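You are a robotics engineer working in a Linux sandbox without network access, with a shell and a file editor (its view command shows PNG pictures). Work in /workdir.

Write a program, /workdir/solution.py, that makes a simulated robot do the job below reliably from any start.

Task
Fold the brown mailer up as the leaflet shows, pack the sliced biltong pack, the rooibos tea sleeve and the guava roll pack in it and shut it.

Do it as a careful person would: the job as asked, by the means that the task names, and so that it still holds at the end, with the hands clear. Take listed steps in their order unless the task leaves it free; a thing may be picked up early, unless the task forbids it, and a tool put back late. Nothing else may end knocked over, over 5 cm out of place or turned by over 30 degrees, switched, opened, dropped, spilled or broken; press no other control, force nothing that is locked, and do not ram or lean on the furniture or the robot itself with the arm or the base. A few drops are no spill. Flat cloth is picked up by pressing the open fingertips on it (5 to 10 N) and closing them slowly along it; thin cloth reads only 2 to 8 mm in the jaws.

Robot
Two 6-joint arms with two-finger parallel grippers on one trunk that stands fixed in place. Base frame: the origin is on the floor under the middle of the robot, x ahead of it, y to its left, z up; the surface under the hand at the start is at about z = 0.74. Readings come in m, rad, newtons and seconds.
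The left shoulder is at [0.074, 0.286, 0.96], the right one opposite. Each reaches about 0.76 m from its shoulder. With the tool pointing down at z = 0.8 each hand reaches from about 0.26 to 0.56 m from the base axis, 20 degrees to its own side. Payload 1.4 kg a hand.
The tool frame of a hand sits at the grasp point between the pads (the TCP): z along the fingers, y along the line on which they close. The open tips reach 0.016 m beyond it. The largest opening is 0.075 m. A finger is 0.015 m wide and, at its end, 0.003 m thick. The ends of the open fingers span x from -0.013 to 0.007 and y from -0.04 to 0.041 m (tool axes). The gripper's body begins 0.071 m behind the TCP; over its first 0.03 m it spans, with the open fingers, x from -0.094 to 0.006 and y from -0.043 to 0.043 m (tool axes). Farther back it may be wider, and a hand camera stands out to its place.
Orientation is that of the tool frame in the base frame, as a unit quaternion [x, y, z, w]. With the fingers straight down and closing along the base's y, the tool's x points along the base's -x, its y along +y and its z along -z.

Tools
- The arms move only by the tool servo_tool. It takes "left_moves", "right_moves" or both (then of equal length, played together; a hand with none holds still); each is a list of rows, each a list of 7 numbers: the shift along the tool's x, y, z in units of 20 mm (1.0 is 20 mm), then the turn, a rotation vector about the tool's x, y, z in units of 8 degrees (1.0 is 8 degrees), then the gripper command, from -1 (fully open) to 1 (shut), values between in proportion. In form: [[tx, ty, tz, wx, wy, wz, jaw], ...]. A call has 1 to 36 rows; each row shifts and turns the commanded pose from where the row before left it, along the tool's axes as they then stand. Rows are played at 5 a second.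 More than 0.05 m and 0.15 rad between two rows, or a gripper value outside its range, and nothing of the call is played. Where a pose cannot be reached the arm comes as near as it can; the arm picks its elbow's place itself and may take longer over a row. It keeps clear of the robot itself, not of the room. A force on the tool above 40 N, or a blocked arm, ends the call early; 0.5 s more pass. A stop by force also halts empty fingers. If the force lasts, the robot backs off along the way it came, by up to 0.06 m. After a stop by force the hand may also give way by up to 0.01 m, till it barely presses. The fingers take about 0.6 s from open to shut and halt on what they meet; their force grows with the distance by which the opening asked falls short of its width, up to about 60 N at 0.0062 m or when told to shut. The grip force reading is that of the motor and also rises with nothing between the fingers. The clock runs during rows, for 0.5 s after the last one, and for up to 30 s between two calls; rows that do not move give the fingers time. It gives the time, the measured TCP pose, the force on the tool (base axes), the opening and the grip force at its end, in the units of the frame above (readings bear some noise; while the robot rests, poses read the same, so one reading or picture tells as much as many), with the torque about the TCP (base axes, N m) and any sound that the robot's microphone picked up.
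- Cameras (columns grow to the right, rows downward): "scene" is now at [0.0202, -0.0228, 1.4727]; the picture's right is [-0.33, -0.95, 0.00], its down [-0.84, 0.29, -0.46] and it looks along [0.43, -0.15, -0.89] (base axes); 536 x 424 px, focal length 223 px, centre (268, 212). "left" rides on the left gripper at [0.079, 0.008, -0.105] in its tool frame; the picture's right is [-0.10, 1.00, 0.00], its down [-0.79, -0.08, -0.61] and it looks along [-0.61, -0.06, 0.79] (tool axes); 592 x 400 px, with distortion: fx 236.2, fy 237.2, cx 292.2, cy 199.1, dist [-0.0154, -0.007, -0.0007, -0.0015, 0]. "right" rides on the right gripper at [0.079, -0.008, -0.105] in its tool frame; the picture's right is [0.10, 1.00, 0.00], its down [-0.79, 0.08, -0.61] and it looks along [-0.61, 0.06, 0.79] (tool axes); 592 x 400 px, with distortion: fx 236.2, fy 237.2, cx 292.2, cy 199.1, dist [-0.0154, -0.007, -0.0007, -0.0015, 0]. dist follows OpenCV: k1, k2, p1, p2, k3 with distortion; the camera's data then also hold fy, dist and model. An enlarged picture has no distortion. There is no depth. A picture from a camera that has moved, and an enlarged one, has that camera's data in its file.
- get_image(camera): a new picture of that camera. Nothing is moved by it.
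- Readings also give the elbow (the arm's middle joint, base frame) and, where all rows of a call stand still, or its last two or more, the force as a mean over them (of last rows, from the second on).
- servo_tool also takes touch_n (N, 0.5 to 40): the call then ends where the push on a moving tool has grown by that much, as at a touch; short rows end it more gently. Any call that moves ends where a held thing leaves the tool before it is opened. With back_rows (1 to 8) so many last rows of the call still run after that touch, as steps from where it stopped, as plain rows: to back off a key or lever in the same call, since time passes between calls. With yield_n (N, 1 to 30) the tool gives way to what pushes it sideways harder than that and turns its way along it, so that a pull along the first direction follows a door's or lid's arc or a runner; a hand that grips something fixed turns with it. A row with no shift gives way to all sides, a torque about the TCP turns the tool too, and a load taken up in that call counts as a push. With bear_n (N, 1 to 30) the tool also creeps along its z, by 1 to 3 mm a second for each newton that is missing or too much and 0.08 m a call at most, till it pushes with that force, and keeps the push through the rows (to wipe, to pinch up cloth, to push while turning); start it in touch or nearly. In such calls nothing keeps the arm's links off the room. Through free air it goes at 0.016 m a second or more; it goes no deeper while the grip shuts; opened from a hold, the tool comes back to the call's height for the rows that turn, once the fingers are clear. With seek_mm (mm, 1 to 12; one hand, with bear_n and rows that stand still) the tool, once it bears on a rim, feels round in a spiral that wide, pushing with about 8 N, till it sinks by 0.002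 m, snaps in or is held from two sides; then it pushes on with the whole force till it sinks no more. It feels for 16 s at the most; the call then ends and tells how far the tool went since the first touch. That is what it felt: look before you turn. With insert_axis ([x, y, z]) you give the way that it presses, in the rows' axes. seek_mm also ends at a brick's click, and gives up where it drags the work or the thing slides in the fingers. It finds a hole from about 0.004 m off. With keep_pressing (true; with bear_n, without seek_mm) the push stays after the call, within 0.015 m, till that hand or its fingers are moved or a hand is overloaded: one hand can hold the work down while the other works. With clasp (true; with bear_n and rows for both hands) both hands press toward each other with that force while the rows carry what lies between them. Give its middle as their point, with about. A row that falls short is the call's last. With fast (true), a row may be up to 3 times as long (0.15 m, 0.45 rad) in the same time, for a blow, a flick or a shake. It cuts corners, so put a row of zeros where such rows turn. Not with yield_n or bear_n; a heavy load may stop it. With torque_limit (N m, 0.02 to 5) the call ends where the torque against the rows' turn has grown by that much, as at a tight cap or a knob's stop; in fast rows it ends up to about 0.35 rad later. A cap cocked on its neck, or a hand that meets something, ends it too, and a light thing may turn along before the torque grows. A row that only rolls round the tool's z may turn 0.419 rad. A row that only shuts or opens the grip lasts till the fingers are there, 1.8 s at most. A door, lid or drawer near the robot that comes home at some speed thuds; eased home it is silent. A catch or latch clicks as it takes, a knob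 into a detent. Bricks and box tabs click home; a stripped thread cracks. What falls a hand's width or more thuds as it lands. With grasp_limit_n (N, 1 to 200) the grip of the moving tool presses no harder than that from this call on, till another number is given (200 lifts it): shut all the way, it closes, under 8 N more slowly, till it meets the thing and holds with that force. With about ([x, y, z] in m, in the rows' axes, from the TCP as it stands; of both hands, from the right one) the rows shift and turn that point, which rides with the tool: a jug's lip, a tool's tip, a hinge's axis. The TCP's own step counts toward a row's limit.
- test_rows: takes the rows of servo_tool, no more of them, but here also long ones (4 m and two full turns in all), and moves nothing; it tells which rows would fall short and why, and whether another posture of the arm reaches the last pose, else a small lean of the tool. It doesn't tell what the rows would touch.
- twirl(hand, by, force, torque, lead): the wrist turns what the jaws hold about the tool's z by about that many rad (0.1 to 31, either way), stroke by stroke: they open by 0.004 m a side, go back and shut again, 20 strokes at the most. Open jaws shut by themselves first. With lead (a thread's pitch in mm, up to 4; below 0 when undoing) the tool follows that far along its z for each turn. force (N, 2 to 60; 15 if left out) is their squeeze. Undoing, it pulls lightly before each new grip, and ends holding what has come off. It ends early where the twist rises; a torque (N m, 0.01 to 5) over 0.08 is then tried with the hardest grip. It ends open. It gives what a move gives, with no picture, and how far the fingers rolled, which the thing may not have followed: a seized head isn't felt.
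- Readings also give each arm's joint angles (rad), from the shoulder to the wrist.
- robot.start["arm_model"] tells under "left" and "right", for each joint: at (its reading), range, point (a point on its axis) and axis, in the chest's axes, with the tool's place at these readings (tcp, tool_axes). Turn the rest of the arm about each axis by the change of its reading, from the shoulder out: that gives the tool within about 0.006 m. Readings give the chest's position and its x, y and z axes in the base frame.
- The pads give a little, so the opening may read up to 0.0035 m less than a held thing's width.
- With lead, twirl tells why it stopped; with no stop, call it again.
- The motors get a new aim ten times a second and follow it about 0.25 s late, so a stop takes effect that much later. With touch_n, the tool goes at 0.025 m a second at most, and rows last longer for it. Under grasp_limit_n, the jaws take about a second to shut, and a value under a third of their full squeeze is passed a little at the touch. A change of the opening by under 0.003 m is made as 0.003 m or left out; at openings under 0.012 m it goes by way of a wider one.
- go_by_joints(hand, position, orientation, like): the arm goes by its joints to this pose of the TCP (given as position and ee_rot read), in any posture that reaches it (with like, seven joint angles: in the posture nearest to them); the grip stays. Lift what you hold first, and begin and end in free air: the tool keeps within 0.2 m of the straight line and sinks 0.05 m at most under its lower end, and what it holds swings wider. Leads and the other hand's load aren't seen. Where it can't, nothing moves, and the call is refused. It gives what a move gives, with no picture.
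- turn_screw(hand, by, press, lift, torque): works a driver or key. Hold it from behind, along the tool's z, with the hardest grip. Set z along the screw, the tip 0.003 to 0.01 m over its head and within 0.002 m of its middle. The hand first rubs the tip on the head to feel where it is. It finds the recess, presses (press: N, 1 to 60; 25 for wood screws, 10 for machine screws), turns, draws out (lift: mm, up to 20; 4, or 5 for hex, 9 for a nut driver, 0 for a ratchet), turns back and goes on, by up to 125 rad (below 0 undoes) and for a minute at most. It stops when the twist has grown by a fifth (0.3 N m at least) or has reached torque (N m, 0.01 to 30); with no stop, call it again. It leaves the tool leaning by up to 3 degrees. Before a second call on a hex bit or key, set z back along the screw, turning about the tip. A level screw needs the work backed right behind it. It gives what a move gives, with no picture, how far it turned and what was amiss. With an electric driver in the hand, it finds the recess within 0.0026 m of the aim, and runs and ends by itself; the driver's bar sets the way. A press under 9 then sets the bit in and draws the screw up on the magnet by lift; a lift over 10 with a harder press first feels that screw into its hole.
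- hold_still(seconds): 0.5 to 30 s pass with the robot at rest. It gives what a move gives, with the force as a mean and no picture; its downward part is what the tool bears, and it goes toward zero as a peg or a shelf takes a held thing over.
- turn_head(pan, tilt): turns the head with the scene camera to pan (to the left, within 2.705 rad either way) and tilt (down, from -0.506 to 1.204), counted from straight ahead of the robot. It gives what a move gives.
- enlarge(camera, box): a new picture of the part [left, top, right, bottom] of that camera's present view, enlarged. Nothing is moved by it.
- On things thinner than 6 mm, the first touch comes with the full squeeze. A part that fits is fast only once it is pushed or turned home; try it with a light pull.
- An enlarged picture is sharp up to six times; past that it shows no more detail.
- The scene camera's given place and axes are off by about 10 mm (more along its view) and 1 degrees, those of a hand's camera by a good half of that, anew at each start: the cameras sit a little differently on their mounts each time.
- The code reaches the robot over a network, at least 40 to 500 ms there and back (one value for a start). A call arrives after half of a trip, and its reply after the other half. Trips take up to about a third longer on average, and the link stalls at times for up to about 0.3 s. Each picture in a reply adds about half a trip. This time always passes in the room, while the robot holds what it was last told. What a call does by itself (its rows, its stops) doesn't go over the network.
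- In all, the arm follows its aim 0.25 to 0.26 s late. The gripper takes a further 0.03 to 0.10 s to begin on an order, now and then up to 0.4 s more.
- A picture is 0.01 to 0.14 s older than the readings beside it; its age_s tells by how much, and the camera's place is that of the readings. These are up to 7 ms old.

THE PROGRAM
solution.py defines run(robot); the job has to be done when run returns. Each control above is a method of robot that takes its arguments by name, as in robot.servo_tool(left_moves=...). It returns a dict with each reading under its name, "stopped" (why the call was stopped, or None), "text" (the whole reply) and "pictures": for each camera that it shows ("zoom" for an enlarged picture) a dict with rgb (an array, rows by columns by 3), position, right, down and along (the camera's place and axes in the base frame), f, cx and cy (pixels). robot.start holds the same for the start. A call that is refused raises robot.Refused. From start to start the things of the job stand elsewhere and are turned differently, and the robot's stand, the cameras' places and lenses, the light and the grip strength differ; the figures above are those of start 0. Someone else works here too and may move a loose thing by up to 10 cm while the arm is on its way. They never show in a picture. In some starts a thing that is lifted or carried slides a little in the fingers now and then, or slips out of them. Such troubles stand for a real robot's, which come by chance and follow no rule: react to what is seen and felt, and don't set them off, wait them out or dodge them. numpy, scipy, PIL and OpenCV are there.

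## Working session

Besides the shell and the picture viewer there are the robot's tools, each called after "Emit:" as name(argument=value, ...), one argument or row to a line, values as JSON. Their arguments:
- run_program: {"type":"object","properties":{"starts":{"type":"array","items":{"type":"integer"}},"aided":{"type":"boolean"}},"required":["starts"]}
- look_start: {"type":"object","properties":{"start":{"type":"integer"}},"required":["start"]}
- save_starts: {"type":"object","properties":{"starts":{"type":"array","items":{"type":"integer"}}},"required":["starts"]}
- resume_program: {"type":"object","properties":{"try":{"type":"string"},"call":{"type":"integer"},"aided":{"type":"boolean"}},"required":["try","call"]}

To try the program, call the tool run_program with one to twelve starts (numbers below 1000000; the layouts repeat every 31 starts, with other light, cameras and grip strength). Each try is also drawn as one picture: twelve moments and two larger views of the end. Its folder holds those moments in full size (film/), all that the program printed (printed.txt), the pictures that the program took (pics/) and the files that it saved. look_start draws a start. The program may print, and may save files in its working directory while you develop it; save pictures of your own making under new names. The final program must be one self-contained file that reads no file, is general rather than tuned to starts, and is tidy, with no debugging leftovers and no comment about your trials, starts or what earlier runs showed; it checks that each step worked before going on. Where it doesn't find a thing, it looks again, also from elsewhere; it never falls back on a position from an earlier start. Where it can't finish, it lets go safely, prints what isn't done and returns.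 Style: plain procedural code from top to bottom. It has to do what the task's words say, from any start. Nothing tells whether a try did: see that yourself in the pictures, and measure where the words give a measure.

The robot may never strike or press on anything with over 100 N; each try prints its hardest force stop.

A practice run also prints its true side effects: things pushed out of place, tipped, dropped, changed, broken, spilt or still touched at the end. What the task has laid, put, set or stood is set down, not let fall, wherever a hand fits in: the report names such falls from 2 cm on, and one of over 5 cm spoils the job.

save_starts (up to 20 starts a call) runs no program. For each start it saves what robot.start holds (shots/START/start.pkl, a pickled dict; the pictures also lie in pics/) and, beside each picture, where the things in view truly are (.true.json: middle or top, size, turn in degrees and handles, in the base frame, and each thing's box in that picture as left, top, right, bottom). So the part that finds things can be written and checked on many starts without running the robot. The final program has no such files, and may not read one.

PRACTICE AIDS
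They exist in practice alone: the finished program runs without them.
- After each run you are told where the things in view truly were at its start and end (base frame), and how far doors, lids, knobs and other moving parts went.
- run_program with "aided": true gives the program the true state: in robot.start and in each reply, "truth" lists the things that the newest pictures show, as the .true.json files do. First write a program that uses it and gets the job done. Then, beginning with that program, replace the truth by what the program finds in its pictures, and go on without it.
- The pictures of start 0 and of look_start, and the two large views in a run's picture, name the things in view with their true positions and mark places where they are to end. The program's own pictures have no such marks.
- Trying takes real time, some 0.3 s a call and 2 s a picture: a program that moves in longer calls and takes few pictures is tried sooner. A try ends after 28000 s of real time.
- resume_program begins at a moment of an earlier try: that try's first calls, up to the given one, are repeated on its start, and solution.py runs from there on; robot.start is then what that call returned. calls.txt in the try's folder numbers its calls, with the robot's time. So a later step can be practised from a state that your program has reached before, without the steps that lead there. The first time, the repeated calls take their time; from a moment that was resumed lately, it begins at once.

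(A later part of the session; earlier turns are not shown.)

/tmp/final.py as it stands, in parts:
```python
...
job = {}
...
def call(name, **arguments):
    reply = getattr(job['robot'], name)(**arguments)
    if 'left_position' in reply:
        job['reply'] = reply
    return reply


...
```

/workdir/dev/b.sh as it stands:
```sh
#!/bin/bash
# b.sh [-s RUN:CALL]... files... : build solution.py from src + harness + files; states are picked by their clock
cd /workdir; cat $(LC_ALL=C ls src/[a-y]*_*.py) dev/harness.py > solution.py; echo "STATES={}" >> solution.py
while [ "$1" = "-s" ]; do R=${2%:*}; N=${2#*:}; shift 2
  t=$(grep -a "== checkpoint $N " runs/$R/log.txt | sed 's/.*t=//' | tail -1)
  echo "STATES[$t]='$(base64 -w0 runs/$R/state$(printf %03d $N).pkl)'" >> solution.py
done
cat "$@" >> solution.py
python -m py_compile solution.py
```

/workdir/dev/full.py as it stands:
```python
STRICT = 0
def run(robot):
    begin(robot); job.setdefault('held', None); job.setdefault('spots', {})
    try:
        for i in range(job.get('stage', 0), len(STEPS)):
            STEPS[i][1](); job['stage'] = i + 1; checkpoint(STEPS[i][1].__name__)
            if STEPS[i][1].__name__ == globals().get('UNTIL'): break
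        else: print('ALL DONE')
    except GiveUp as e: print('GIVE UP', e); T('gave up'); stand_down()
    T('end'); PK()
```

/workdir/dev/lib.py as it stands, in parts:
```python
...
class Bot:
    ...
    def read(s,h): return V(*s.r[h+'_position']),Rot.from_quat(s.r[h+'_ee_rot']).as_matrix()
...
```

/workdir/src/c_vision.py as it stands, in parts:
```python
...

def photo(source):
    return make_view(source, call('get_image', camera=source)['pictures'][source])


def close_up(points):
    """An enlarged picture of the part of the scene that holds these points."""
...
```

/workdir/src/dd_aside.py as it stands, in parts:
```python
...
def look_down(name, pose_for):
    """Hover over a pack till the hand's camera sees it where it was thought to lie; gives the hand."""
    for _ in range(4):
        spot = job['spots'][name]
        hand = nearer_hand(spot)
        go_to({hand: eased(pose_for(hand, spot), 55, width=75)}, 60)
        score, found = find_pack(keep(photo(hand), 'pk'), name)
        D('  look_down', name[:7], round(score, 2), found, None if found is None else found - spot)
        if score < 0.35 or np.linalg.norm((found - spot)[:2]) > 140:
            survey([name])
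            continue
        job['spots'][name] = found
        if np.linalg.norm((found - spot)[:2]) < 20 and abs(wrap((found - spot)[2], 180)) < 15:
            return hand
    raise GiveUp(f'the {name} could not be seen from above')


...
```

Emit:
resume_program(
  try="098_start29",
  call=202,
  aided=true,
)

```text
start 29: the program ran to its end; ended at 476 s after 54 calls; force stops 0; side effects: none; picture: runs/103_start29/film.png
truly, at the start (base frame, m): brown mailer middle [0.405, -0.014, 0.741], turned -89.0 degrees; sliced biltong pack middle [0.619, 0.365, 0.748], turned -82.0 degrees; brown mailer inside top [0.409, -0.014, 0.743], turned -89.0 degrees; rooibos tea sleeve middle [0.627, -0.298, 0.749], turned 152.0 degrees; guava roll pack middle [0.371, -0.407, 0.748], turned -63.0 degrees; brown mailer left front ear middle [0.306, 0.111, 0.741], turned to -0.0 degrees (shut 90.0, open 0.0); brown mailer left outer wall middle [0.402, 0.126, 0.741], turned to 0.0 degrees (shut 90.0, open 0.0); brown mailer left wall top middle [0.401, 0.165, 0.741], turned to 0.0 degrees (shut 90.0, open 0.0); brown mailer right front ear middle [0.312, -0.144, 0.741], turned to -0.0 degrees (shut 90.0, open 0.0); brown mailer front wall middle [0.308, -0.017, 0.741], turned to 0.0 degrees (shut 90.0, open 0.0); brown mailer left inner wall middle [0.4, 0.205, 0.741], turned to 0.0 degrees (shut 90.0, open 0.0); brown mailer right outer wall middle [0.409, -0.154, 0.741], turned to -0.0 degrees (shut 90.0, open 0.0); brown mailer right wall top middle [0.41, -0.194, 0.741], turned to 0.0 degrees (shut 90.0, open 0.0); brown mailer left back ear middle [0.499, 0.116, 0.741], turned to 0.0 degrees (shut 90.0, open 0.0); brown mailer right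 inner wall middle [0.411, -0.233, 0.741], turned to 0.0 degrees (shut 90.0, open 0.0); brown mailer back wall middle [0.504, -0.012, 0.741], turned to -0.0 degrees (shut 90.0, open 0.0)
truly, at the end (base frame, m): brown mailer middle [0.405, 0.001, 0.741], turned -90.0 degrees; sliced biltong pack middle [0.526, 0.458, 0.748], turned -80.0 degrees; brown mailer inside top [0.409, 0.001, 0.743], turned -90.0 degrees; rooibos tea sleeve middle [0.516, -0.371, 0.749], turned 151.0 degrees; guava roll pack middle [0.371, -0.407, 0.748], turned -63.0 degrees; brown mailer left lid wing middle [0.47, 0.121, 0.875], turned to -1.1 degrees (shut 90.0, open 0.0); brown mailer left wall top middle [0.405, 0.101, 0.814], turned to 90.6 degrees (shut 90.0, open 0.0); brown mailer left outer wall middle [0.405, 0.104, 0.778], turned to 89.6 degrees (shut 90.0, open 0.0); brown mailer left inner wall middle [0.405, 0.097, 0.778], turned to 88.8 degrees (shut 90.0, open 0.0); brown mailer right lid wing middle [0.47, -0.118, 0.875], turned to 0.0 degrees (shut 90.0, open 0.0); brown mailer right back ear middle [0.44, -0.099, 0.777], turned to 89.6 degrees (shut 90.0, open 0.0); brown mailer right wall top middle [0.406, -0.099, 0.814], turned to 93.2 degrees (shut 90.0, open 0.0); brown mailer right inner wall middle [0.406, -0.095, 0.778], turned to 86.2 degrees (shut 90.0, open 0.0); brown mailer lid middle [0.47, 0.001, 0.874], turned to -1.3 degrees (shut 90.0, open 0.0); brown mailer front wall middle [0.344, 0.001, 0.778], turned to 90.6 degrees (shut 90.0, open 0.0); brown mailer tuck flap middle [0.473, 0.001, 0.967], turned to -0.0 degrees (shut 90.0, open 0.0)
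truly, parts that move: brown mailer left front ear turns from 90 (shut) to 0 (open) degrees: -0 at the start, -0 to -0 on the way, -0 at the end; brown mailer left outer wall turns from 90 (shut) to 0 (open) degrees: 0 at the start, 0 to 89.6 on the way, 89.6 at the end; brown mailer left wall top turns from 90 (shut) to 0 (open) degrees: 0 at the start, 0 to 90.6 on the way, 90.6 at the end; brown mailer right front ear turns from 90 (shut) to 0 (open) degrees: -0 at the start, -0 to -0 on the way, -0 at the end; brown mailer front wall turns from 90 (shut) to 0 (open) degrees: 0 at the start, 0 to 90.6 on the way, 90.6 at the end; brown mailer left inner wall turns from 90 (shut) to 0 (open) degrees: 0 at the start, 0 to 88.8 on the way, 88.8 at the end; brown mailer right outer wall turns from 90 (shut) to 0 (open) degrees: -0 at the start, -0 to 89.6 on the way, 89.6 at the end; brown mailer right wall top turns from 90 (shut) to 0 (open) degrees: 0 at the start, 0 to 93.2 on the way, 93.2 at the end
```

```bash
cd /workdir && cat runs/103_start29/log.txt | cut -c1-200
```

```text
10 60 [0.2 0.1] [-2.6  0.6] [-1.9  0.1] [-1.4 -0.1] [ -8.1  55.7  59.4  63.9  -3.  -20.8]
10 -60 [-22.3   5.8] [-15.2   4. ] [-2.6  2.3] [-2.5  2.3] [ -8.4  56.   58.2  64.4  -2.8 -20.3]
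18 60 [-5.   1.3] [-4.7  1.5] [-5.   1.9] [-5.   1.8] [ -6.8  46.1  78.5  47.   -6.3 -21.1]
18 -60 [-4.5  2.4] [-4.5  2.4] [-4.9  2.5] [-4.6  2.9] [ -7.2  46.2  78.5  47.2  -6.1 -20.9]
  IK [239] right -13.8 [ -9.2  71.7  27.   88.1   0.2 -19.8]
  IK [240] right -5.0 [ -9.5  73.2  27.   86.7   0.2 -19.4]
2 60 [-81.5  26.8] [-71.3  24.5] [12.5 -2.2] [13.  -2.8] [ -9.4  73.3  34.6  85.6   0.2 -19.7]
  IK [248] right -3.8 [ -9.5  73.   28.2  91.6   0.2 -19.4]
  IK [249] right -5.0 [ -9.5  73.2  27.   86.7   0.2 -19.4]
2 -60 [18.  -4.1] [18.5 -4.7] [17.5 -0.9] [17.7 -0.8] [ -9.7  75.1  31.8  87.8   0.3 -19.3]
```

```bash
cd /workdir && python - <<'E'
def sub(p,a,b):
    s=open(p).read(); assert s.count(a)==1,(p,a); open(p,'w').write(s.replace(a,b))
sub('src/c_vision.py',"""def photo(source):
""",'''def photo(source):
    """A new view; a hand is first given time to stop swinging."""
    if source != 'scene':
        call('hold_still', seconds=0.8)
''')
sub('src/dd_aside.py',"""    for _ in range(4):
        spot = job['spots'][name]""","""    for _ in range(6):
        spot = job['spots'][name]""")
E
python dev/strip.py /tmp/final.py; awk 'length>125{print FILENAME": "FNR": "length}' /tmp/final.py; cat dev/sum.py; dev/b.sh dev/full.py
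```

```text
1931 lines; long: [1336, 1536, 1569, 1756, 1788, 1840] semi: [350, 879, 1231]
/tmp/final.py: 1336: 129
/tmp/final.py: 1536: 127
/tmp/final.py: 1569: 132
/tmp/final.py: 1756: 128
/tmp/final.py: 1788: 141
/tmp/final.py: 1840: 128
"""counts of logged steps which differ from the plain run"""
import sys,re,glob,collections
for d in sorted(glob.glob('/workdir/runs/'+sys.argv[1]+'_*')):
    L=open(d+'/log.txt',errors='ignore').read().split('\n')
    c=collections.Counter(m.group(1) for l in L if (m:=re.match(r'\[\d+\] ([a-z0-9 ]*?) ?\(',l)))
    base={'start':1,'square':3,'down':7,'pressed':6,'lifted':4,'let go':2,'left back ear':1,'right back ear':1,'side':2,'pinched':7,'turned':3,'back':1,'carried':3,'rest':1,'under':1,'held':1,'stage 1':1,'stage 2':1,'front':1,'swept':4,'nipped':2,'left front ear':1,'right front ear':1,'left off':2,'raised':2,'rolled':2,'squeezed':2,'slid':2,'tops':1,'free':2,'gripped':3,'over':4,'out':3,'flap held':2,'left wing':1,'right wing':1,'weight':1,'bent':1,'forward':1,'off':2,'half':1,'stop':1,'pushed':1,'edge':1,'in':1,'opened':1,'looked':2,'shut':1,'end':1}
    done=any('ALL DONE' in l for l in L)
    extra={k:v-base.get(k,0) for k,v in c.items() if v>base.get(k,0)}
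    stops=[re.sub(r'stopped in row \d+ ','',l.strip())[:70] for l in L if l.startswith('  ![') and 'None' not in l[:16]]
    bare=[float(m.group(1)) for l in L if (m:=re.search(r'bare ([\d.]+)',l))]
    print(d.split('/')[-1],'DONE' if done else [l for l in L if 'GIVE' in l],extra,'IK',sum(l.startswith('  IK') for l in L),'BAD',sum(' BAD ' in l for l in L),'bare',sorted(bare)[-2:],stops)
```

Emit:
run_program(
  starts=[4,23,29],
  aided=true,
)

```text
start 4: the program ran to its end; ended at 839 s after 371 calls; force stops 1, the hardest at 40 N; side effects: none; picture: runs/104_start4/film.png
truly, at the start (base frame, m): brown mailer middle [0.382, -0.036, 0.741], turned 142.0 degrees; sliced biltong pack middle [0.544, 0.344, 0.748], turned 31.0 degrees; brown mailer inside top [0.38, -0.039, 0.743], turned 142.0 degrees; rooibos tea sleeve middle [0.449, -0.388, 0.749], turned 174.0 degrees; guava roll pack middle [0.405, -0.491, 0.748], turned 40.0 degrees; brown mailer left lid wing middle [0.357, -0.263, 0.741], turned to 0.0 degrees (shut 90.0, open 0.0); brown mailer lid middle [0.263, -0.189, 0.741], turned to -0.0 degrees (shut 90.0, open 0.0); brown mailer tuck flap middle [0.206, -0.262, 0.741], turned to -0.0 degrees (shut 90.0, open 0.0); brown mailer left back ear middle [0.423, -0.191, 0.741], turned to 0.0 degrees (shut 90.0, open 0.0); brown mailer back wall middle [0.322, -0.113, 0.741], turned to -0.0 degrees (shut 90.0, open 0.0); brown mailer right lid wing middle [0.168, -0.116, 0.741], turned to 0.0 degrees (shut 90.0, open 0.0); brown mailer right front ear middle [0.341, 0.119, 0.741], turned to -0.0 degrees (shut 90.0, open 0.0); brown mailer left outer wall middle [0.493, -0.122, 0.741], turned to 0.0 degrees (shut 90.0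, open 0.0); brown mailer right back ear middle [0.222, -0.034, 0.741], turned to 0.0 degrees (shut 90.0, open 0.0); brown mailer left wall top middle [0.524, -0.147, 0.741], turned to 0.0 degrees (shut 90.0, open 0.0); brown mailer right inner wall middle [0.209, 0.099, 0.741], turned to 0.0 degrees (shut 90.0, open 0.0)
truly, at the end (base frame, m): brown mailer middle [0.414, -0.009, 0.741], turned -90.0 degrees; brown mailer right wall top middle [0.413, -0.109, 0.814], turned to 90.5 degrees (shut 90.0, open 0.0); brown mailer left wall top middle [0.415, 0.091, 0.814], turned to 92.4 degrees (shut 90.0, open 0.0); brown mailer right front ear middle [0.379, -0.109, 0.777], turned to 89.6 degrees (shut 90.0, open 0.0); brown mailer right outer wall middle [0.413, -0.113, 0.778], turned to 89.6 degrees (shut 90.0, open 0.0); brown mailer left front ear middle [0.38, 0.091, 0.777], turned to 89.6 degrees (shut 90.0, open 0.0); brown mailer right lid wing middle [0.415, -0.097, 0.785], turned to 99.8 degrees (shut 90.0, open 0.0); brown mailer right inner wall middle [0.413, -0.106, 0.778], turned to 89.0 degrees (shut 90.0, open 0.0); brown mailer left outer wall middle [0.415, 0.094, 0.778], turned to 89.6 degrees (shut 90.0, open 0.0); brown mailer left lid wing middle [0.416, 0.078, 0.785], turned to 100.0 degrees (shut 90.0, open 0.0); brown mailer left inner wall middle [0.415, 0.087, 0.778], turned to 87.0 degrees (shut 90.0, open 0.0); brown mailer lid middle [0.414, -0.009, 0.812], turned to 91.5 degrees (shut 90.0, open 0.0); brown mailer front wall middle [0.352, -0.009, 0.778], turned to 89.3 degrees (shut 90.0, open 0.0); brown mailer tuck flap middle [0.355, -0.009, 0.777], turned to 88.2 degrees (shut 90.0, open 0.0); brown mailer back wall middle [0.475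, -0.01, 0.778], turned to 90.8 degrees (shut 90.0, open 0.0)
truly, parts that move: brown mailer left lid wing turns from 90 (shut) to 0 (open) degrees: 0 at the start, -1.4 to 172 on the way, 100 at the end; brown mailer lid turns from 90 (shut) to 0 (open) degrees: -0 at the start, -14.2 to 91.5 on the way, 91.5 at the end; brown mailer tuck flap turns from 90 (shut) to 0 (open) degrees: -0 at the start, -1.8 to 114.2 on the way, 88.2 at the end; brown mailer left back ear turns from 90 (shut) to 0 (open) degrees: 0 at the start, 0 to 172 on the way, 89.6 at the end; brown mailer back wall turns from 90 (shut) to 0 (open) degrees: -0 at the start, -0 to 91 on the way, 90.8 at the end; brown mailer right lid wing turns from 90 (shut) to 0 (open) degrees: 0 at the start, 0 to 172 on the way, 99.8 at the end; brown mailer right front ear turns from 90 (shut) to 0 (open) degrees: -0 at the start, -76.2 to 172 on the way, 89.6 at the end; brown mailer left outer wall turns from 90 (shut) to 0 (open) degrees: 0 at the start, 0 to 90.2 on the way, 89.6 at the end

start 23: the program ran to its end; ended at 793 s after 426 calls; force stops 0; side effects: none; picture: runs/104_start23/film.png
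truly, at the start (base frame, m): brown mailer middle [0.38, -0.112, 0.741], turned -90.0 degrees; sliced biltong pack middle [0.539, 0.203, 0.748], turned 106.0 degrees; brown mailer inside top [0.384, -0.112, 0.743], turned -90.0 degrees; rooibos tea sleeve middle [0.356, -0.645, 0.749], turned 47.0 degrees; guava roll pack middle [0.221, -0.44, 0.748], turned -77.0 degrees; brown mailer right inner wall middle [0.379, -0.331, 0.741], turned to 0.0 degrees (shut 90.0, open 0.0); brown mailer right wall top middle [0.379, -0.291, 0.741], turned to 0.0 degrees (shut 90.0, open 0.0); brown mailer right outer wall middle [0.38, -0.252, 0.741], turned to -0.0 degrees (shut 90.0, open 0.0); brown mailer right front ear middle [0.283, -0.239, 0.741], turned to -0.0 degrees (shut 90.0, open 0.0); brown mailer right back ear middle [0.476, -0.24, 0.741], turned to 0.0 degrees (shut 90.0, open 0.0); brown mailer left inner wall middle [0.381, 0.108, 0.741], turned to 0.0 degrees (shut 90.0, open 0.0); brown mailer right lid wing middle [0.574, -0.232, 0.741], turned to 0.0 degrees (shut 90.0, open 0.0); brown mailer front wall middle [0.282, -0.111, 0.741], turned to 0.0 degrees (shut 90.0, open 0.0); brown mailer back wall middle [0.478, -0.112, 0.741], turned to -0.0 degrees (shut 90.0, open 0.0); brown mailer left wall top middle [0.381, 0.068, 0.741], turned to 0.0 degrees (shut 90.0, open 0.0); leaflet middle [0.668, -0.516, 0.873], turned -104.0 degrees
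truly, at the end (base frame, m): brown mailer middle [0.416, -0.005, 0.741], turned -88.0 degrees; brown mailer right wall top middle [0.419, -0.105, 0.814], turned to 92.9 degrees (shut 90.0, open 0.0); brown mailer left wall top middle [0.412, 0.095, 0.815], turned to 89.1 degrees (shut 90.0, open 0.0); brown mailer right front ear middle [0.384, -0.106, 0.777], turned to 89.7 degrees (shut 90.0, open 0.0); brown mailer left front ear middle [0.378, 0.094, 0.777], turned to 89.6 degrees (shut 90.0, open 0.0); brown mailer right outer wall middle [0.419, -0.108, 0.778], turned to 89.6 degrees (shut 90.0, open 0.0); brown mailer right lid wing middle [0.42, -0.092, 0.785], turned to 99.3 degrees (shut 90.0, open 0.0); brown mailer left outer wall middle [0.412, 0.099, 0.778], turned to 89.6 degrees (shut 90.0, open 0.0); brown mailer left lid wing middle [0.414, 0.083, 0.785], turned to 99.3 degrees (shut 90.0, open 0.0); brown mailer right inner wall middle [0.419, -0.101, 0.778], turned to 86.5 degrees (shut 90.0, open 0.0); brown mailer left inner wall middle [0.413, 0.091, 0.779], turned to 90.3 degrees (shut 90.0, open 0.0); brown mailer lid middle [0.416, -0.005, 0.812], turned to 91.2 degrees (shut 90.0, open 0.0); brown mailer front wall middle [0.354, -0.007, 0.778], turned to 89.3 degrees (shut 90.0, open 0.0); brown mailer tuck flap middle [0.357, -0.007, 0.777], turned to 88.4 degrees (shut 90.0, open 0.0); brown mailer back wall middle [0.476, -0.003, 0.778], turned to 91.0 degrees (shut 90.0, open 0.0)
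truly, parts that move: brown mailer right inner wall turns from 90 (shut) to 0 (open) degrees: 0 at the start, 0 to 108.5 on the way, 86.5 at the end; brown mailer right wall top turns from 90 (shut) to 0 (open) degrees: 0 at the start, 0 to 98.5 on the way, 92.9 at the end; brown mailer right outer wall turns from 90 (shut) to 0 (open) degrees: -0 at the start, -0 to 90.3 on the way, 89.6 at the end; brown mailer right front ear turns from 90 (shut) to 0 (open) degrees: -0 at the start, -77.2 to 172 on the way, 89.7 at the end; brown mailer right back ear turns from 90 (shut) to 0 (open) degrees: 0 at the start, 0 to 172 on the way, 89.6 at the end; brown mailer left inner wall turns from 90 (shut) to 0 (open) degrees: 0 at the start, -0.1 to 110.8 on the way, 90.3 at the end; brown mailer right lid wing turns from 90 (shut) to 0 (open) degrees: 0 at the start, 0 to 172 on the way, 99.3 at the end; brown mailer front wall turns from 90 (shut) to 0 (open) degrees: 0 at the start, 0 to 160.9 on the way, 89.3 at the end

start 29: the program ran to its end; ended at 735 s after 369 calls; force stops 0; side effects: none; picture: runs/104_start29/film.png
truly, at the start (base frame, m): brown mailer middle [0.405, -0.014, 0.741], turned -89.0 degrees; sliced biltong pack middle [0.619, 0.365, 0.748], turned -82.0 degrees; brown mailer inside top [0.409, -0.014, 0.743], turned -89.0 degrees; rooibos tea sleeve middle [0.627, -0.298, 0.749], turned 152.0 degrees; guava roll pack middle [0.371, -0.407, 0.748], turned -63.0 degrees; brown mailer left front ear middle [0.306, 0.111, 0.741], turned to -0.0 degrees (shut 90.0, open 0.0); brown mailer left outer wall middle [0.402, 0.126, 0.741], turned to 0.0 degrees (shut 90.0, open 0.0); brown mailer left wall top middle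 [0.401, 0.165, 0.741], turned to 0.0 degrees (shut 90.0, open 0.0); brown mailer right front ear middle [0.312, -0.144, 0.741], turned to -0.0 degrees (shut 90.0, open 0.0); brown mailer front wall middle [0.308, -0.017, 0.741], turned to 0.0 degrees (shut 90.0, open 0.0); brown mailer left inner wall middle [0.4, 0.205, 0.741], turned to 0.0 degrees (shut 90.0, open 0.0); brown mailer right outer wall middle [0.409, -0.154, 0.741], turned to -0.0 degrees (shut 90.0, open 0.0); brown mailer right wall top middle [0.41, -0.194, 0.741], turned to 0.0 degrees (shut 90.0, open 0.0); brown mailer left back ear middle [0.499, 0.116, 0.741], turned to 0.0 degrees (shut 90.0, open 0.0); brown mailer right inner wall middle [0.411, -0.233, 0.741], turned to 0.0 degrees (shut 90.0, open 0.0); brown mailer back wall middle [0.504, -0.012, 0.741], turned to -0.0 degrees (shut 90.0, open 0.0)
truly, at the end (base frame, m): brown mailer middle [0.404, 0.002, 0.741], turned -89.0 degrees; brown mailer right wall top middle [0.405, -0.098, 0.814], turned to 91.1 degrees (shut 90.0, open 0.0); brown mailer left wall top middle [0.403, 0.103, 0.814], turned to 91.2 degrees (shut 90.0, open 0.0); brown mailer right front ear middle [0.371, -0.098, 0.777], turned to 89.8 degrees (shut 90.0, open 0.0); brown mailer left front ear middle [0.368, 0.102, 0.777], turned to 89.8 degrees (shut 90.0, open 0.0); brown mailer right outer wall middle [0.405, -0.101, 0.778], turned to 89.6 degrees (shut 90.0, open 0.0); brown mailer right lid wing middle [0.407, -0.085, 0.785], turned to 99.5 degrees (shut 90.0, open 0.0); brown mailer left outer wall middle [0.403, 0.106, 0.778], turned to 89.6 degrees (shut 90.0, open 0.0); brown mailer left lid wing middle [0.404, 0.09, 0.785], turned to 99.1 degrees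 (shut 90.0, open 0.0); brown mailer right inner wall middle [0.405, -0.094, 0.778], turned to 88.4 degrees (shut 90.0, open 0.0); brown mailer left inner wall middle [0.403, 0.099, 0.778], turned to 88.3 degrees (shut 90.0, open 0.0); brown mailer lid middle [0.405, 0.002, 0.812], turned to 91.4 degrees (shut 90.0, open 0.0); brown mailer front wall middle [0.342, 0.001, 0.778], turned to 89.1 degrees (shut 90.0, open 0.0); brown mailer tuck flap middle [0.345, 0.002, 0.777], turned to 88.2 degrees (shut 90.0, open 0.0); brown mailer back wall middle [0.465, 0.003, 0.778], turned to 90.8 degrees (shut 90.0, open 0.0)
truly, parts that move: brown mailer left front ear turns from 90 (shut) to 0 (open) degrees: -0 at the start, -78.4 to 172 on the way, 89.8 at the end; brown mailer left outer wall turns from 90 (shut) to 0 (open) degrees: 0 at the start, 0 to 90.3 on the way, 89.6 at the end; brown mailer left wall top turns from 90 (shut) to 0 (open) degrees: 0 at the start, 0 to 97.5 on the way, 91.2 at the end; brown mailer right front ear turns from 90 (shut) to 0 (open) degrees: -0 at the start, -78.4 to 172 on the way, 89.8 at the end; brown mailer front wall turns from 90 (shut) to 0 (open) degrees: 0 at the start, 0 to 161.3 on the way, 89.1 at the end; brown mailer left inner wall turns from 90 (shut) to 0 (open) degrees: 0 at the start, 0 to 110.3 on the way, 88.3 at the end; brown mailer right outer wall turns from 90 (shut) to 0 (open) degrees: -0 at the start, -0 to 90.3 on the way, 89.6 at the end; brown mailer right wall top turns from 90 (shut) to 0 (open) degrees: 0 at the start, 0 to 98.6 on the way, 91.1 at the end
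```

```bash
cd /workdir && sed -i "s/base={'start':1,/base={'flat':2,'start':1,/; s/and 'None' not in l\[:16\]\]/and 'None' not in l[:16] and 'left the tool' not in l]/" dev/sum.py; python dev/sum.py 104; grep -a -B4 -A6 "force on\|by force\| 40 N\|above 40" runs/104_start4/log.txt | sed 's/front=.*Rbe=9[0-9]//' | cut -c1-260; for s in 4 23 29; do tail -n 2 runs/104_start$s/log.txt | cut -c1-200; done; cat /tmp/final.py | sed -n '1336p;1536p;1569p;1756p;1788p;1840p'
```

```text
104_start23 DONE {'dragged': 2} IK 3 BAD 2 bare [0.028, 0.079] []
104_start29 DONE {'dragged': 1, 'slid': 1, 'loose': 3} IK 4 BAD 2 bare [0.033, 0.07] []
104_start4 DONE {'dragged': 6, 'loose': 1} IK 3 BAD 2 bare [0.027, 0.08] ['![141] (left hand): the force on the tool passed its limit at 40 N (th']
[139] stage 1 (468,24,-88.6)  | l tip[-29.9 -25.3   2.2] e[ 1.7  1.8 -0.6] F[-0.8  2.8 15.9] w0.0 | r tip[  16.5 -133.7   28.6] e[0.7 1.  1.8] F[-0.1  1.8  2.3] w0.0
  look [-14] card 741 bare 0.007
  obs[140] s ok 1067/1542 cam[-0.8  0.2  0.   0.   0.  -0. ] box[ 4.1 -0.4  1.6] front=34 back=14 Lt=13 Li=3 Rt=15 Ri=3
  ERR  [-8.9  5.6  0.2] 
  ![141] stopped in row 9 (left hand): the force on the tool passed its limit at 40 N (the readings are from after the stop); the commanded pose is now the measured one []
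[145] stage 2 (470,28,-90.2)  | l tip[-27.6  19.8   2.5] e[  0.4 -10.1  -0.2] F[-0.2  2.1 16.2] w0.0 | r tip[ 26.3 -35.8  46.5] e[ 2.1 -2.2 -0.8] F[ 0.5 -5.6  2. ] w0.0
[146] pressed (470,28,-90.2)  | l tip[-27.5  19.8   2.4] e[  0.5 -10.1  -0.3] F[-0.4  0.8 15.8] w0.0 | r tip[ 27.8 -25.   31.6] e[ 3.7 -0.2 -6.7] F[-0.3 -7.6 16.5] w0.0
[148] pressed (471,27,-89.9)  | l tip[-27.5  18.9   2.7] e[  1.1 -10.   -0.1] F[-0.1  1.2 16.3] w0.0 | r tip[ 26.  -21.   19.8] e[  3.1   0.6 -12.4] F[-0.8 -4.9 15.9] w0.0
[150] front (471,27,-90.0) 
  look [-142, -11] card 437 bare 0.023
  obs[153] s ok 818/1270 cam[ 0.1 -0.   0.1  0.   0.  -0. ] box[ 2.7  3.1 -1.3] front=97 Lt=13 Li=3 Lfe=-42 Rt=15 Ri=3 Rfe=-43
[371] end (414,-9,-90.0) front=89 back=91 lid=92 flap=88 Lo=90 Lt=92 Li=87 Lfe=90 Lbe=90 Lw=100 Ro=90 Rt=90 Ri=89 Rfe=90 Rbe=90 Rw=100
      sli[ 0.  6. 11.] -2/0 roo[ 1.  0. 29.] 1/0 gua[-2. -6. 46.] 1/0
[424] end (416,-5,-88.0) front=89 back=91 lid=91 flap=88 Lo=90 Lt=89 Li=90 Lfe=90 Lbe=90 Lw=99 Ro=90 Rt=93 Ri=86 Rfe=90 Rbe=90 Rw=99
      sli[ 4.3  7.9 11. ] -1/0 roo[-2.9  4.1 29. ] 0/0 gua[-0.2 -6.  46. ] 1/0
[369] end (404,2,-89.0) front=89 back=91 lid=91 flap=88 Lo=90 Lt=91 Li=88 Lfe=90 Lbe=90 Lw=99 Ro=90 Rt=91 Ri=88 Rfe=90 Rbe=90 Rw=100
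      sli[ 1.1  6.  11. ] -1/0 roo[ 0.1  5.  29. ] 0/0 gua[ 1. -1. 46.] 0/0
    tip = (apply(frame, (25, -133, -THICK / 2)) - np.interp(angle, (15, 90, 130), (11, 15, 12)) * vec(0, -cos(steep), sin(steep))
    """Press a rolled side flat, squeeze it together and work its tabs into the floor; tells whether they have clicked home."""
    move({hand: [eased(here(hand), width=60)] * 2 + way + [eased(way[-1], 50), at_box((SIDE[hand] * 250, -20, 150), width=75)]}, 80)
    move({hand: [round_wing(hand, angle, 0, 2.8) for angle in np.linspace(start, 175, 11)] + [round_wing(hand, 180, 0, 4)]}, 70)
    move({'left': [held(-10, 15, 6, 0.15, 2.5), held(-20, 45, 6, 0.15, 3.5), held(-25, 75, 6, 0.15, 3.8), held(-27, 106, 6, 0.15, 3.8)]}, 60)
    move({'right': [eased(ready, up=55), eased(ready, up=8), over_corner((lid + half) / 2, (flap + 76) / 2, 46, (0, 0.5, -1.5)),
```

```bash
cd /workdir && sed -n 135,184p src/a_base.py; sed -n 143,270p src/c_vision.py; sed -n 135,332p src/e_fold.py
```

```text
def mirrored(half):
    return half + [(-x, y) for x, y in half[::-1]]


def blank_panels():
    """Each panel's parent, a point of its crease, the crease's axis and its outline on the flat blank."""
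    panels = {
        'floor': (None, None, None, mirrored([(103.2, -61.5), (103.2, 61.5)])),
        'front': ('floor', (0, -61.5), (-1, 0), mirrored(
            [(0, -122.5), (5, -123.5), (9.5, -128), (11, -133), (100.4, -133), (100.4, -61.5)])),
        'back': ('floor', (0, 61.5), (1, 0), mirrored([(100.4, 61.5), (100.4, 134.4)])),
        'lid': ('back', (0, 134.4), (1, 0), mirrored([(92, 134.4), (92, 253.7)])),
        'flap': ('lid', (0, 253.7), (1, 0), mirrored(
            [(87, 253.7), (87, 300), (85.5, 308), (81, 314.5), (74.5, 319), (67, 320.4)]))}
    ear = [(100, 65), (154, 65), (157, 68), (157, 116.5), (132.5, 129.5), (100, 132)]
    for hand, s in SIDE.items():
        for name, parent, crease, outline in (
                ('outer', 'floor', 103.2, [(103.2, -62.7), (176.3, -62.7), (176.3, 62.7), (103.2, 62.7)]),
                ('top', hand + ' outer', 176.3, [(176.3, -58.5), (183.2, -58.5), (183.2, 58.5), (176.3, 58.5)]),
                ('inner', hand + ' top', 183.2, [(183.2, -58.5), (253.6, -55.5), (253.6, 55.5), (183.2, 58.5)]),
                ('front ear', 'front', 100, [(x, -y) for x, y in ear]),
                ('back ear', 'back', 100, ear),
                ('wing', 'lid', 92, [(92, 137.5), (103, 139.5), (117, 145.5), (131, 155.5), (144, 169.5),
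                                     (155.6, 187.5), (155.6, 224), (92, 246)])):
            panels[f'{hand} {name}'] = (parent, (s * crease, 0), (0, -s), [(s * x, y) for x, y in outline])
    return panels


PANELS = blank_panels()
CREASES = list(PANELS)[1:]
BOX_KEYS = ['x', 'y', 'yaw'] + CREASES
SLOTS = [[(s * 94.3, t * 19.5), (s * 99, t * 19.5), (s * 99, t * 45), (s * 94.3, t * 45)]
         for s in (-1, 1) for t in (-1, 1)]


def box_frame(box):
    return pose((box['x'], box['y'], 0), turn(0, 0, box['yaw']))


def panel_frames(box):
    """For each panel, the frame that carries points of the flat blank's middle plane into the room."""
    frames = {'floor': box_frame(box) @ pose((0, 0, THICK / 2))}
    for name in CREASES:
        parent, point, axis, _ = PANELS[name]
        point, axes = vec(*point, 0), turn(*vec(*axis, 0) * box[name])
        frames[name] = frames[parent] @ pose(point - axes @ point, axes)
    return frames


            kept.append(a + (b - a) * near / (near - far))
    if len(kept) > 2:
        pixels = project(view, camera, np.array(kept))[0]
        cv2.fillPoly(mask, [np.round(pixels * 16).astype(np.int32)], value, shift=4)


def silhouette(view, camera, box):
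    """Points of the box's outline in a view: their panels, places, pixels and outward normals."""
    mask = np.zeros(view['light'].shape, np.uint8)
    panels, points, ahead = [], [], []
    for index, (name, frame) in enumerate(panel_frames(box).items()):
        face = THICK / 2 * np.sign((camera[:3, 3] - frame[:3, 3]) @ frame[:3, 2])
        for outline, value in [(PANELS[name][3], 1)] + [(slot, 0) for slot in SLOTS if name == 'floor']:
            paint(mask, view, camera, apply(frame, [(x, y, face) for x, y in outline]), value)
        rim, directions = RIMS[name]
        panels.append(np.full(len(rim), index))
        points.append(apply(frame, rim + (0, 0, face)))
        ahead.append(apply(frame, rim + directions + (0, 0, face)))
    panels, points = np.concatenate(panels), np.vstack(points)
    pixels, depths = project(view, camera, points)
    along = project(view, camera, np.vstack(ahead))[0] - pixels
    normals = np.c_[along[:, 1], -along[:, 0]] / (np.linalg.norm(along, axis=1)[:, None] + 1e-9)
    one, other = (sample(mask.astype(np.float32), pixels + s * 1.8 * normals) for s in (1, -1))
    normals[one > other] *= -1
    keep = (abs(one - other) > 0.5) & (depths > 20) & (pixels > -40).all(1) & (pixels < vec(*mask.shape[::-1]) + 40).all(1)
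    return panels[keep], points[keep], pixels[keep], normals[keep]


def carried_by():
    """Which creases each panel turns with."""
    table = np.zeros((len(PANELS), len(CREASES)))
    for row, name in enumerate(PANELS):
        while name != 'floor':
            table[row, CREASES.index(name)] = 1
            name = PANELS[name][0]
    return table


CARRIED_BY = carried_by()


def pixel_slopes(view, camera, box, panels, points, normals):
    """How far outline points move along their normals for a unit change of the camera and of the box."""
    here = project(view, camera, points)[0]
    pull = np.array([((project(view, camera, points + 0.01 * e)[0] - here) * normals).sum(1) * 100
                     for e in np.eye(3)]).T
    frames = panel_frames(box)
    columns = [-pull, -np.radians(np.cross(points - camera[:3, 3], pull)), pull[:, :2],
               np.radians(np.cross(points - frames['floor'][:3, 3], pull))[:, 2]]
    for index, name in enumerate(CREASES):
        _, point, axis, _ = PANELS[name]
        lever = np.cross(points - apply(frames[name], (*point, 0)), pull)
        columns.append(np.radians(lever @ frames[name][:3, :3] @ vec(*axis, 0)) * CARRIED_BY[panels, index])
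    return np.column_stack(columns)


def changed(camera, box, change):
    return nudged(camera, change[:6]), {key: box[key] + value for key, value in zip(BOX_KEYS, change[6:])}


def match_outline(view, camera, box, spread, change, scale):
    """Refine a change of camera and box till the box's outline lies on the picture's edges."""
    edges, edge_normals = view['edges']
    prior = np.linalg.inv(spread)
    weight, hits = prior, 0
    for scale in np.maximum(scale * 0.72 ** np.arange(int(np.log(scale) / 0.33) + 4), 1):
        state = changed(camera, box, change)
        panels, points, pixels, normals = silhouette(view, *state)
        if min(len(pixels), len(edges)) < 10:
            break
        distances, nearest = cKDTree(np.c_[pixels, normals * (2 * scale + 4)]).query(
            np.c_[edges, edge_normals * (2 * scale + 4)])
        close = distances < 3 * scale + 4
        nearest = nearest[close]
        misses = ((pixels[nearest] - edges[close]) * normals[nearest]).sum(1)
        slopes = pixel_slopes(view, *state, panels[nearest], points[nearest], normals[nearest])
        trust = 1 / (1 + (misses / scale) ** 2) ** 2 / (3 * scale) ** 2
        weight = slopes.T @ (slopes * trust[:, None]) + prior
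        change = change - np.linalg.solve(weight, slopes.T @ (trust * misses) + prior @ change)
        hits = int((abs(misses) < 1.5).sum())
    return change, np.linalg.inv(weight), hits


def best_guess(view, camera, box, spread):
    """Of many likely changes of camera and box, the one whose outline lies nearest to the picture's edges."""
    edges, edge_normals = view['edges']
    panels, points, pixels, normals = (part[::2] for part in silhouette(view, camera, box))
    if min(len(pixels), len(edges)) < 10:
        return np.zeros(len(spread)), 1
    height, width = view['light'].shape
    nearness = np.empty((8, height + 2, width + 2), np.float32)
    for k in range(8):
        free = np.ones((height, width), np.uint8)
        u, v = np.round(edges[edge_normals @ vec(cos(45 * k), sin(45 * k)) > 0.8]).astype(int).T
        free[v, u] = 0
        nearness[k] = np.pad(np.exp(-np.minimum(cv2.distanceTransform(free, cv2.DIST_L2, 3), 50) ** 2 / 72), 1)
    sectors = np.round(np.degrees(np.arctan2(normals[:, 1], normals[:, 0])) / 45).astype(int) % 8
    draws = np.random.default_rng(0).normal(size=(4000, len(spread))) * np.linspace(0, 1.5, 4000)[:, None] ** 0.3
    tries = draws @ np.linalg.cholesky(spread).T
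    du, dv = (tries @ pixel_slopes(view, camera, box, panels, points, np.tile(e, (len(points), 1))).T
              for e in np.eye(2))
    u = np.clip(np.round(pixels[:, 0] + du), -1, width).astype(int) + 1
    v = np.clip(np.round(pixels[:, 1] + dv), -1, height).astype(int) + 1
    scores = nearness[sectors, v, u].sum(1)
    return tries[scores.argmax()], float(np.clip(np.median(np.hypot(du, dv)), 3, 12))


def observe(view, least=0.4):
    """Update the belief from a view of the box; tells whether the box's outline was found in it."""
    mean, spread = job['mean'], job['spread']
    camera, box = camera_pose(view, mean), the_box()
    link = np.zeros((25, len(mean)))
    link[6:, PART['box']] = np.eye(19)
    for i in range(len(mean))[PART[view['source']]]:
        link[:6, i] = change_of(camera, camera_pose(view, mean + 0.01 * np.eye(len(mean))[i])) * 100
    jitter = 0.1 if view['source'] == 'scene' else 1.0
    doubt = link @ spread @ link.T + np.diag(np.r_[jitter * vec(0.8, 0.8, 0.8, 0.25, 0.25, 0.25), [0.01] * 19] ** 2)
    guess, scale = best_guess(view, camera, box, doubt)
    change, after, hits = max((match_outline(view, camera, box, doubt, start, scale) for start in (0 * guess, guess)),
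                              key=lambda result: result[2] - result[0] @ np.linalg.solve(doubt, result[0]))
    view['fit'] = changed(camera, box, change) + (hits, change, np.sqrt(np.diag(doubt)))
    if hits < max(40, least * len(view['edges'][0])):
        return False
    gain = spread @ link.T @ np.linalg.inv(doubt)
    job['mean'] = mean + gain @ change
    job['spread'] = spread - gain @ (doubt - after) @ gain.T
    return True
    """Shut fingertips under the end of a raised panel or, once that is steep, against its outer face."""
    s = SIDE[hand]
    frame = shaped(angles)[panel]
    slope = 90 + np.degrees(np.arctan2(-frame[0, 0], s * frame[2, 0]))
    steep = max(slope, 55)
    tip = (apply(frame, (s * point[0], point[1], -THICK / 2))
           - np.interp(slope, (15, 90), (9, 15)) * vec(s * cos(steep), 0, sin(steep))
           + (3 + gap) * vec(s * sin(steep), 0, -cos(steep)))
    tip[2] = max(tip[2], 2.5)
    lean = np.interp(slope, (20, 90, 170), (32, 20, 10))
    forward_lean = max(reaching(point[1]), np.interp(slope, (20, 60), (0, 22)) if the_box()['back'] > 45 else 0)
    return at_box(tip, (-s * lean, forward_lean), push=force * (frame[:3, 2] - vec(s * max(0, cos(slope)), 0, 0)))


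def crease_back_ear(hand):
    """Lay a back ear over onto its wall, so that it stands up when let go; tells whether it does."""
    ear = hand + ' back ear'

    def behind(angle, gap=0.0, force=0.0):
        return behind_edge(hand, ear, (157, 90), {ear: angle}, gap, force)
    if the_box()[ear] > 30:
        go_to({hand: eased(behind(the_box()[ear], 12), 15)}, 80)
    elif lift_edge(hand, ear, ear, (157, 90), 1.5, 4.6, 60):
        T('let go')
        expect({ear: 17}, 7)
        look(hand)
    else:
        look(hand)
        return False
    start = the_box()[ear]
    ready = behind(start, 12)
    move({hand: [eased(ready, 15), eased(ready, 5)]}, 100)
    move({hand: [ready] + [behind(angle, 0, min(2, (angle - start) / 10)) for angle in np.linspace(start, 178, 10)]
          + [behind(178, 0, 3)]}, 70)
    move({hand: [behind(angle) for angle in (165, 135, 105)] + [eased(behind(85, 10), up=25)]}, 150); T(ear)
    expect({ear: 90}, 8)
    look(hand, instead=[{ear: 15}, {ear: 50}])
    return the_box()[ear] > 72


def start_side(hand):
    """Bend a side's end up a little, so that a finger gets under it later; tells whether that has worked."""
    lifted = lift_edge(hand, hand + ' top', hand + ' inner', (253.6, 0), 1.9, 5.5, 60); T('side')
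    if lifted:
        expect({hand + ' top': 12}, 5)
        expect({hand + ' inner': 3}, 2)
    look(hand)
    return lifted


def start_creases():
    for hand in HANDS:
        insist(lambda: crease_back_ear(hand), f'the {hand} back ear could not be folded')
    for hand in HANDS[::-1]:
        insist(lambda: start_side(hand), f'the {hand} side could not be lifted')


# ---------------------------------------------------------------- the front wall

def on_back_ear(hand, angle, slant, width=0.0, moment=0.0, down=0.0):
    """A firm grip on a back ear with the wall at some angle; the fingers lean by that angle less the slant."""
    lean = angle - slant
    spot = apply(shaped({'back': angle})['back'], (SIDE[hand] * 100, 61.5 + 38, 29))
    frame, width, push = at_box(spot + 12 * vec(0, sin(lean), -cos(lean)), (0, lean), width, push=(0, 0, -down))
    push[3:] = box_frame(the_box())[:3, 0] * (moment + down * (spot[1] - 61.5) / 1000)
    return frame, width, push


def turn_back_wall(hand, slant, end, down=(0, 0)):
    start = the_box()['back']
    move({hand: [on_back_ear(hand, start + (end - start) * part, slant, 0, min(0.3, part), np.interp(part, (0, 1), down))
                 for part in np.linspace(0, 1, 6)[1:]]}, 60); T('turned', HANDS); SH(-70)
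    still_holding(hand)
    expect({'back': end}, 2)


def behind_front(angle, gap=0.0, force=0.0):
    """The right hand's shut fingertips under the front wall's edge or, once that is steep, against its outer face."""
    frame = shaped({'front': angle})['front']
    steep = max(angle, 58)
    tip = (apply(frame, (25, -133, -THICK / 2)) - np.interp(angle, (15, 90, 130), (11, 15, 12)) * vec(0, -cos(steep), sin(steep))
           + (3 + gap) * vec(0, -sin(steep), -cos(steep)))
    return at_box(tip, (-22, np.interp(angle, (30, 90, 170), (30, 10, 0))), camera=outward('right'),
                  push=force * (frame[:3, 2] + vec(0, max(0, cos(angle)), 0)))


def tip_blank():
    """Bend the back wall a little, so that the lid's weight lifts the blank's front edge, and move the blank back."""
    held = at_box((0, 25, THICK), (-20, 25), push=(0, 0, -14))
    go_to({'right': held}, 100)
    move({'right': [eased(held, up=15), eased(held, up=2), held]}, 100)
    slant = the_box()['back'] - 8
    grip('left', lambda: on_back_ear('left', the_box()['back'], slant, 36))
    turn_back_wall('left', slant, 46)
    move({'left': [on_back_ear('left', 20, slant)] * 2, 'right': [held, eased(held, 60)]}, 80); T('back', HANDS)
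    expect({**free_place(455, 30), 'back': 20}, 3)
    move({'left': [on_back_ear('left', 20, slant)]}, 80); T('carried', ['left']); SH(-20)
    still_holding('left')
    let_go('left'); T('rest'); SH(-20)


def start_front_wall():
    """With one hand under the front edge, press the floor down with the other; tells whether the wall has risen."""
    def under(y, force=0.0):
        return at_box((25, y, 11), (-22, np.interp(y, (-140, -116), (22, 32))), camera=outward('right'), push=(0, force, 0))
    tip_blank()
    held = holding('left', -25, -15, (0, -2, -14))
    go_to({'right': under(-140), 'left': held}, 90)
    move({'right': [eased(under(-140), up=15), under(-140), under(-116)]}, 100); T('under', ['right']); SH(-20)
    move({'left': [eased(holding('left', -25, -10, (0, 0, 0)), up=32), eased(held, up=2), held],
          'right': [under(-116), under(-116, 2), under(-116, 3)]}, 60); T('held', HANDS); SH(-20)
    move({'right': [behind_front(angle, 0, 4) for angle in np.linspace(35, 85, 5)]
          + [behind_front(60), behind_front(35, 5)]}, 70); T('stage 1', HANDS); SH(-20)
    expect({'front': 34, 'back': 13}, 5)
    may_have_slid(8, 2)
    look(instead=[{'front': 0}])
    if the_box()['front'] < 20:
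        stand_back()
    return the_box()['front'] >= 20


def crease_front_wall():
    """Press the front wall down over the floor and keep it there a while; tells whether it stands up when let go."""
    start = the_box()['front'] + 6
    held = holding('left', -25, 42, (0, -2, -14))
    move({'left': [eased(here('left'), up=10), eased(held, up=10), held]}, 100)
    if start > 50:
        move({'right': [eased(behind_front(start, 12), up=25), behind_front(start, 12)]}, 100)
    move({'right': [behind_front(angle, 0, min(4.3, (angle - start) / 10)) for angle in np.linspace(start, 134, 8)]}, 60); T('stage 2', HANDS)
    for pushes in (((137, 6, -7), (141, 8, -13), (146, 7.5, -19)), ((153, 5, -20),)):
        move({'right': [twisting(behind_front(angle), 0, (0, ahead, up)) for angle, ahead, up in pushes]}, 40); T('pressed', HANDS)
        call('hold_still', seconds=30)
    move({'right': [behind_front(angle) for angle in (150, 130, 105)] + [eased(behind_front(80, 10), up=25)]}, 120); T('front'); SH(-20)
    expect({'front': 96}, 7)
    expect({hand + ' front ear': -45 for hand in HANDS}, 10)
    look('right', instead=[{'front': angle, 'left front ear': 0, 'right front ear': 0} for angle in (35, 60)])
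    return the_box()['front'] > 78


def raise_front_wall():
    insist(start_front_wall, 'the front wall could not be lifted')
    insist(crease_front_wall, 'the front wall does not stay up')


def on_front_wall(hand, angle, width=0.0, down=0.0):
    """A firm grip on the front wall."""
    s = SIDE[hand]
    return at_box((s * 45, -61.5 - 34 * cos(angle), 34 * sin(angle)), (-32 * s, 90 - angle), width,
                  push=(0, 0, -down), camera=outward(hand))


def round_front_ear(hand, angle, gap=0.0, force=0.0):
    """The open hand's far finger on the outer face of a front ear."""
    s, ear = SIDE[hand], hand + ' front ear'
    frame = shaped({ear: angle})[ear]
    tip = apply(frame, (s * 142, -85, -THICK / 2 - gap - np.interp(angle, (0, 90, 170), (8, 4, 0))))
    return at_box(tip, (-32 * s, 0), 70, s, force * frame[:3, 2], inward(hand))


def take_front_wall(hand):
    grip(hand, lambda: on_front_wall(hand, the_box()['front'], 36), 60)
    move({hand: [on_front_wall(hand, 91, down=12)]}, 60)
    expect({'front': 90}, 2)


def crease_front_ear(hand):
    """While the other hand holds the front wall, swing its ear round; tells whether the two were pinched together."""
    s, ear = SIDE[hand], hand + ' front ear'
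    start = the_box()[ear]
    ready = round_front_ear(hand, start, 18)
    go_to({hand: ready}, 100)
    move({hand: [eased(ready, up=70), ready]}, 100)
    move({hand: [round_front_ear(hand, angle, 0, 1.7) for angle in np.linspace(start, 165, 10)]}, 70); T('swept', HANDS); SH(-90, 50)
    move({hand: [at_box((s * 59, y, 25), (-32 * s, 0), width, camera=inward(hand))
                 for y, width in ((-66, 36), (-58, 14), (-58, 0), (-58, 0), (-58, 0))]}, 70, grasp_limit_n=200); T('nipped', HANDS); SH(-90, 50)
    folded = 1.6 * THICK < read_width(hand) < 4.5 * THICK
    move({hand: [round_front_ear(hand, angle, 4) for angle in (165, 145, 125, 100, 75)]
          + [eased(round_front_ear(hand, 70, 8), up=70)]}, 120); T(ear)
    expect(*(({ear: 94}, 6) if folded else ({ear: -45}, 20)))
    look(hand)
    return folded


def fold_front_ears():
    """Crease both front ears, then draw the box toward the robot; the left hand is left holding the front wall."""
    take_front_wall('right')
    move({'left': [eased(here('left'), 90)]}, 150)
    insist(lambda: crease_front_ear('left'), 'the left front ear could not be folded')
    take_front_wall('left')
    let_go('right', depth=70)
    look()
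    insist(lambda: crease_front_ear('right'), 'the right front ear could not be folded')
    expect(free_place(350, 0), 3)
    move({'right': [own_side('right', 380, 230, 130)]}, 250, by_joints=True)
    move({'left': [on_front_wall('left', 91), on_front_wall('left', 91), on_front_wall('left', 91, down=8)]}, 100); T('carried')
    still_holding('left')
    look('right')
```

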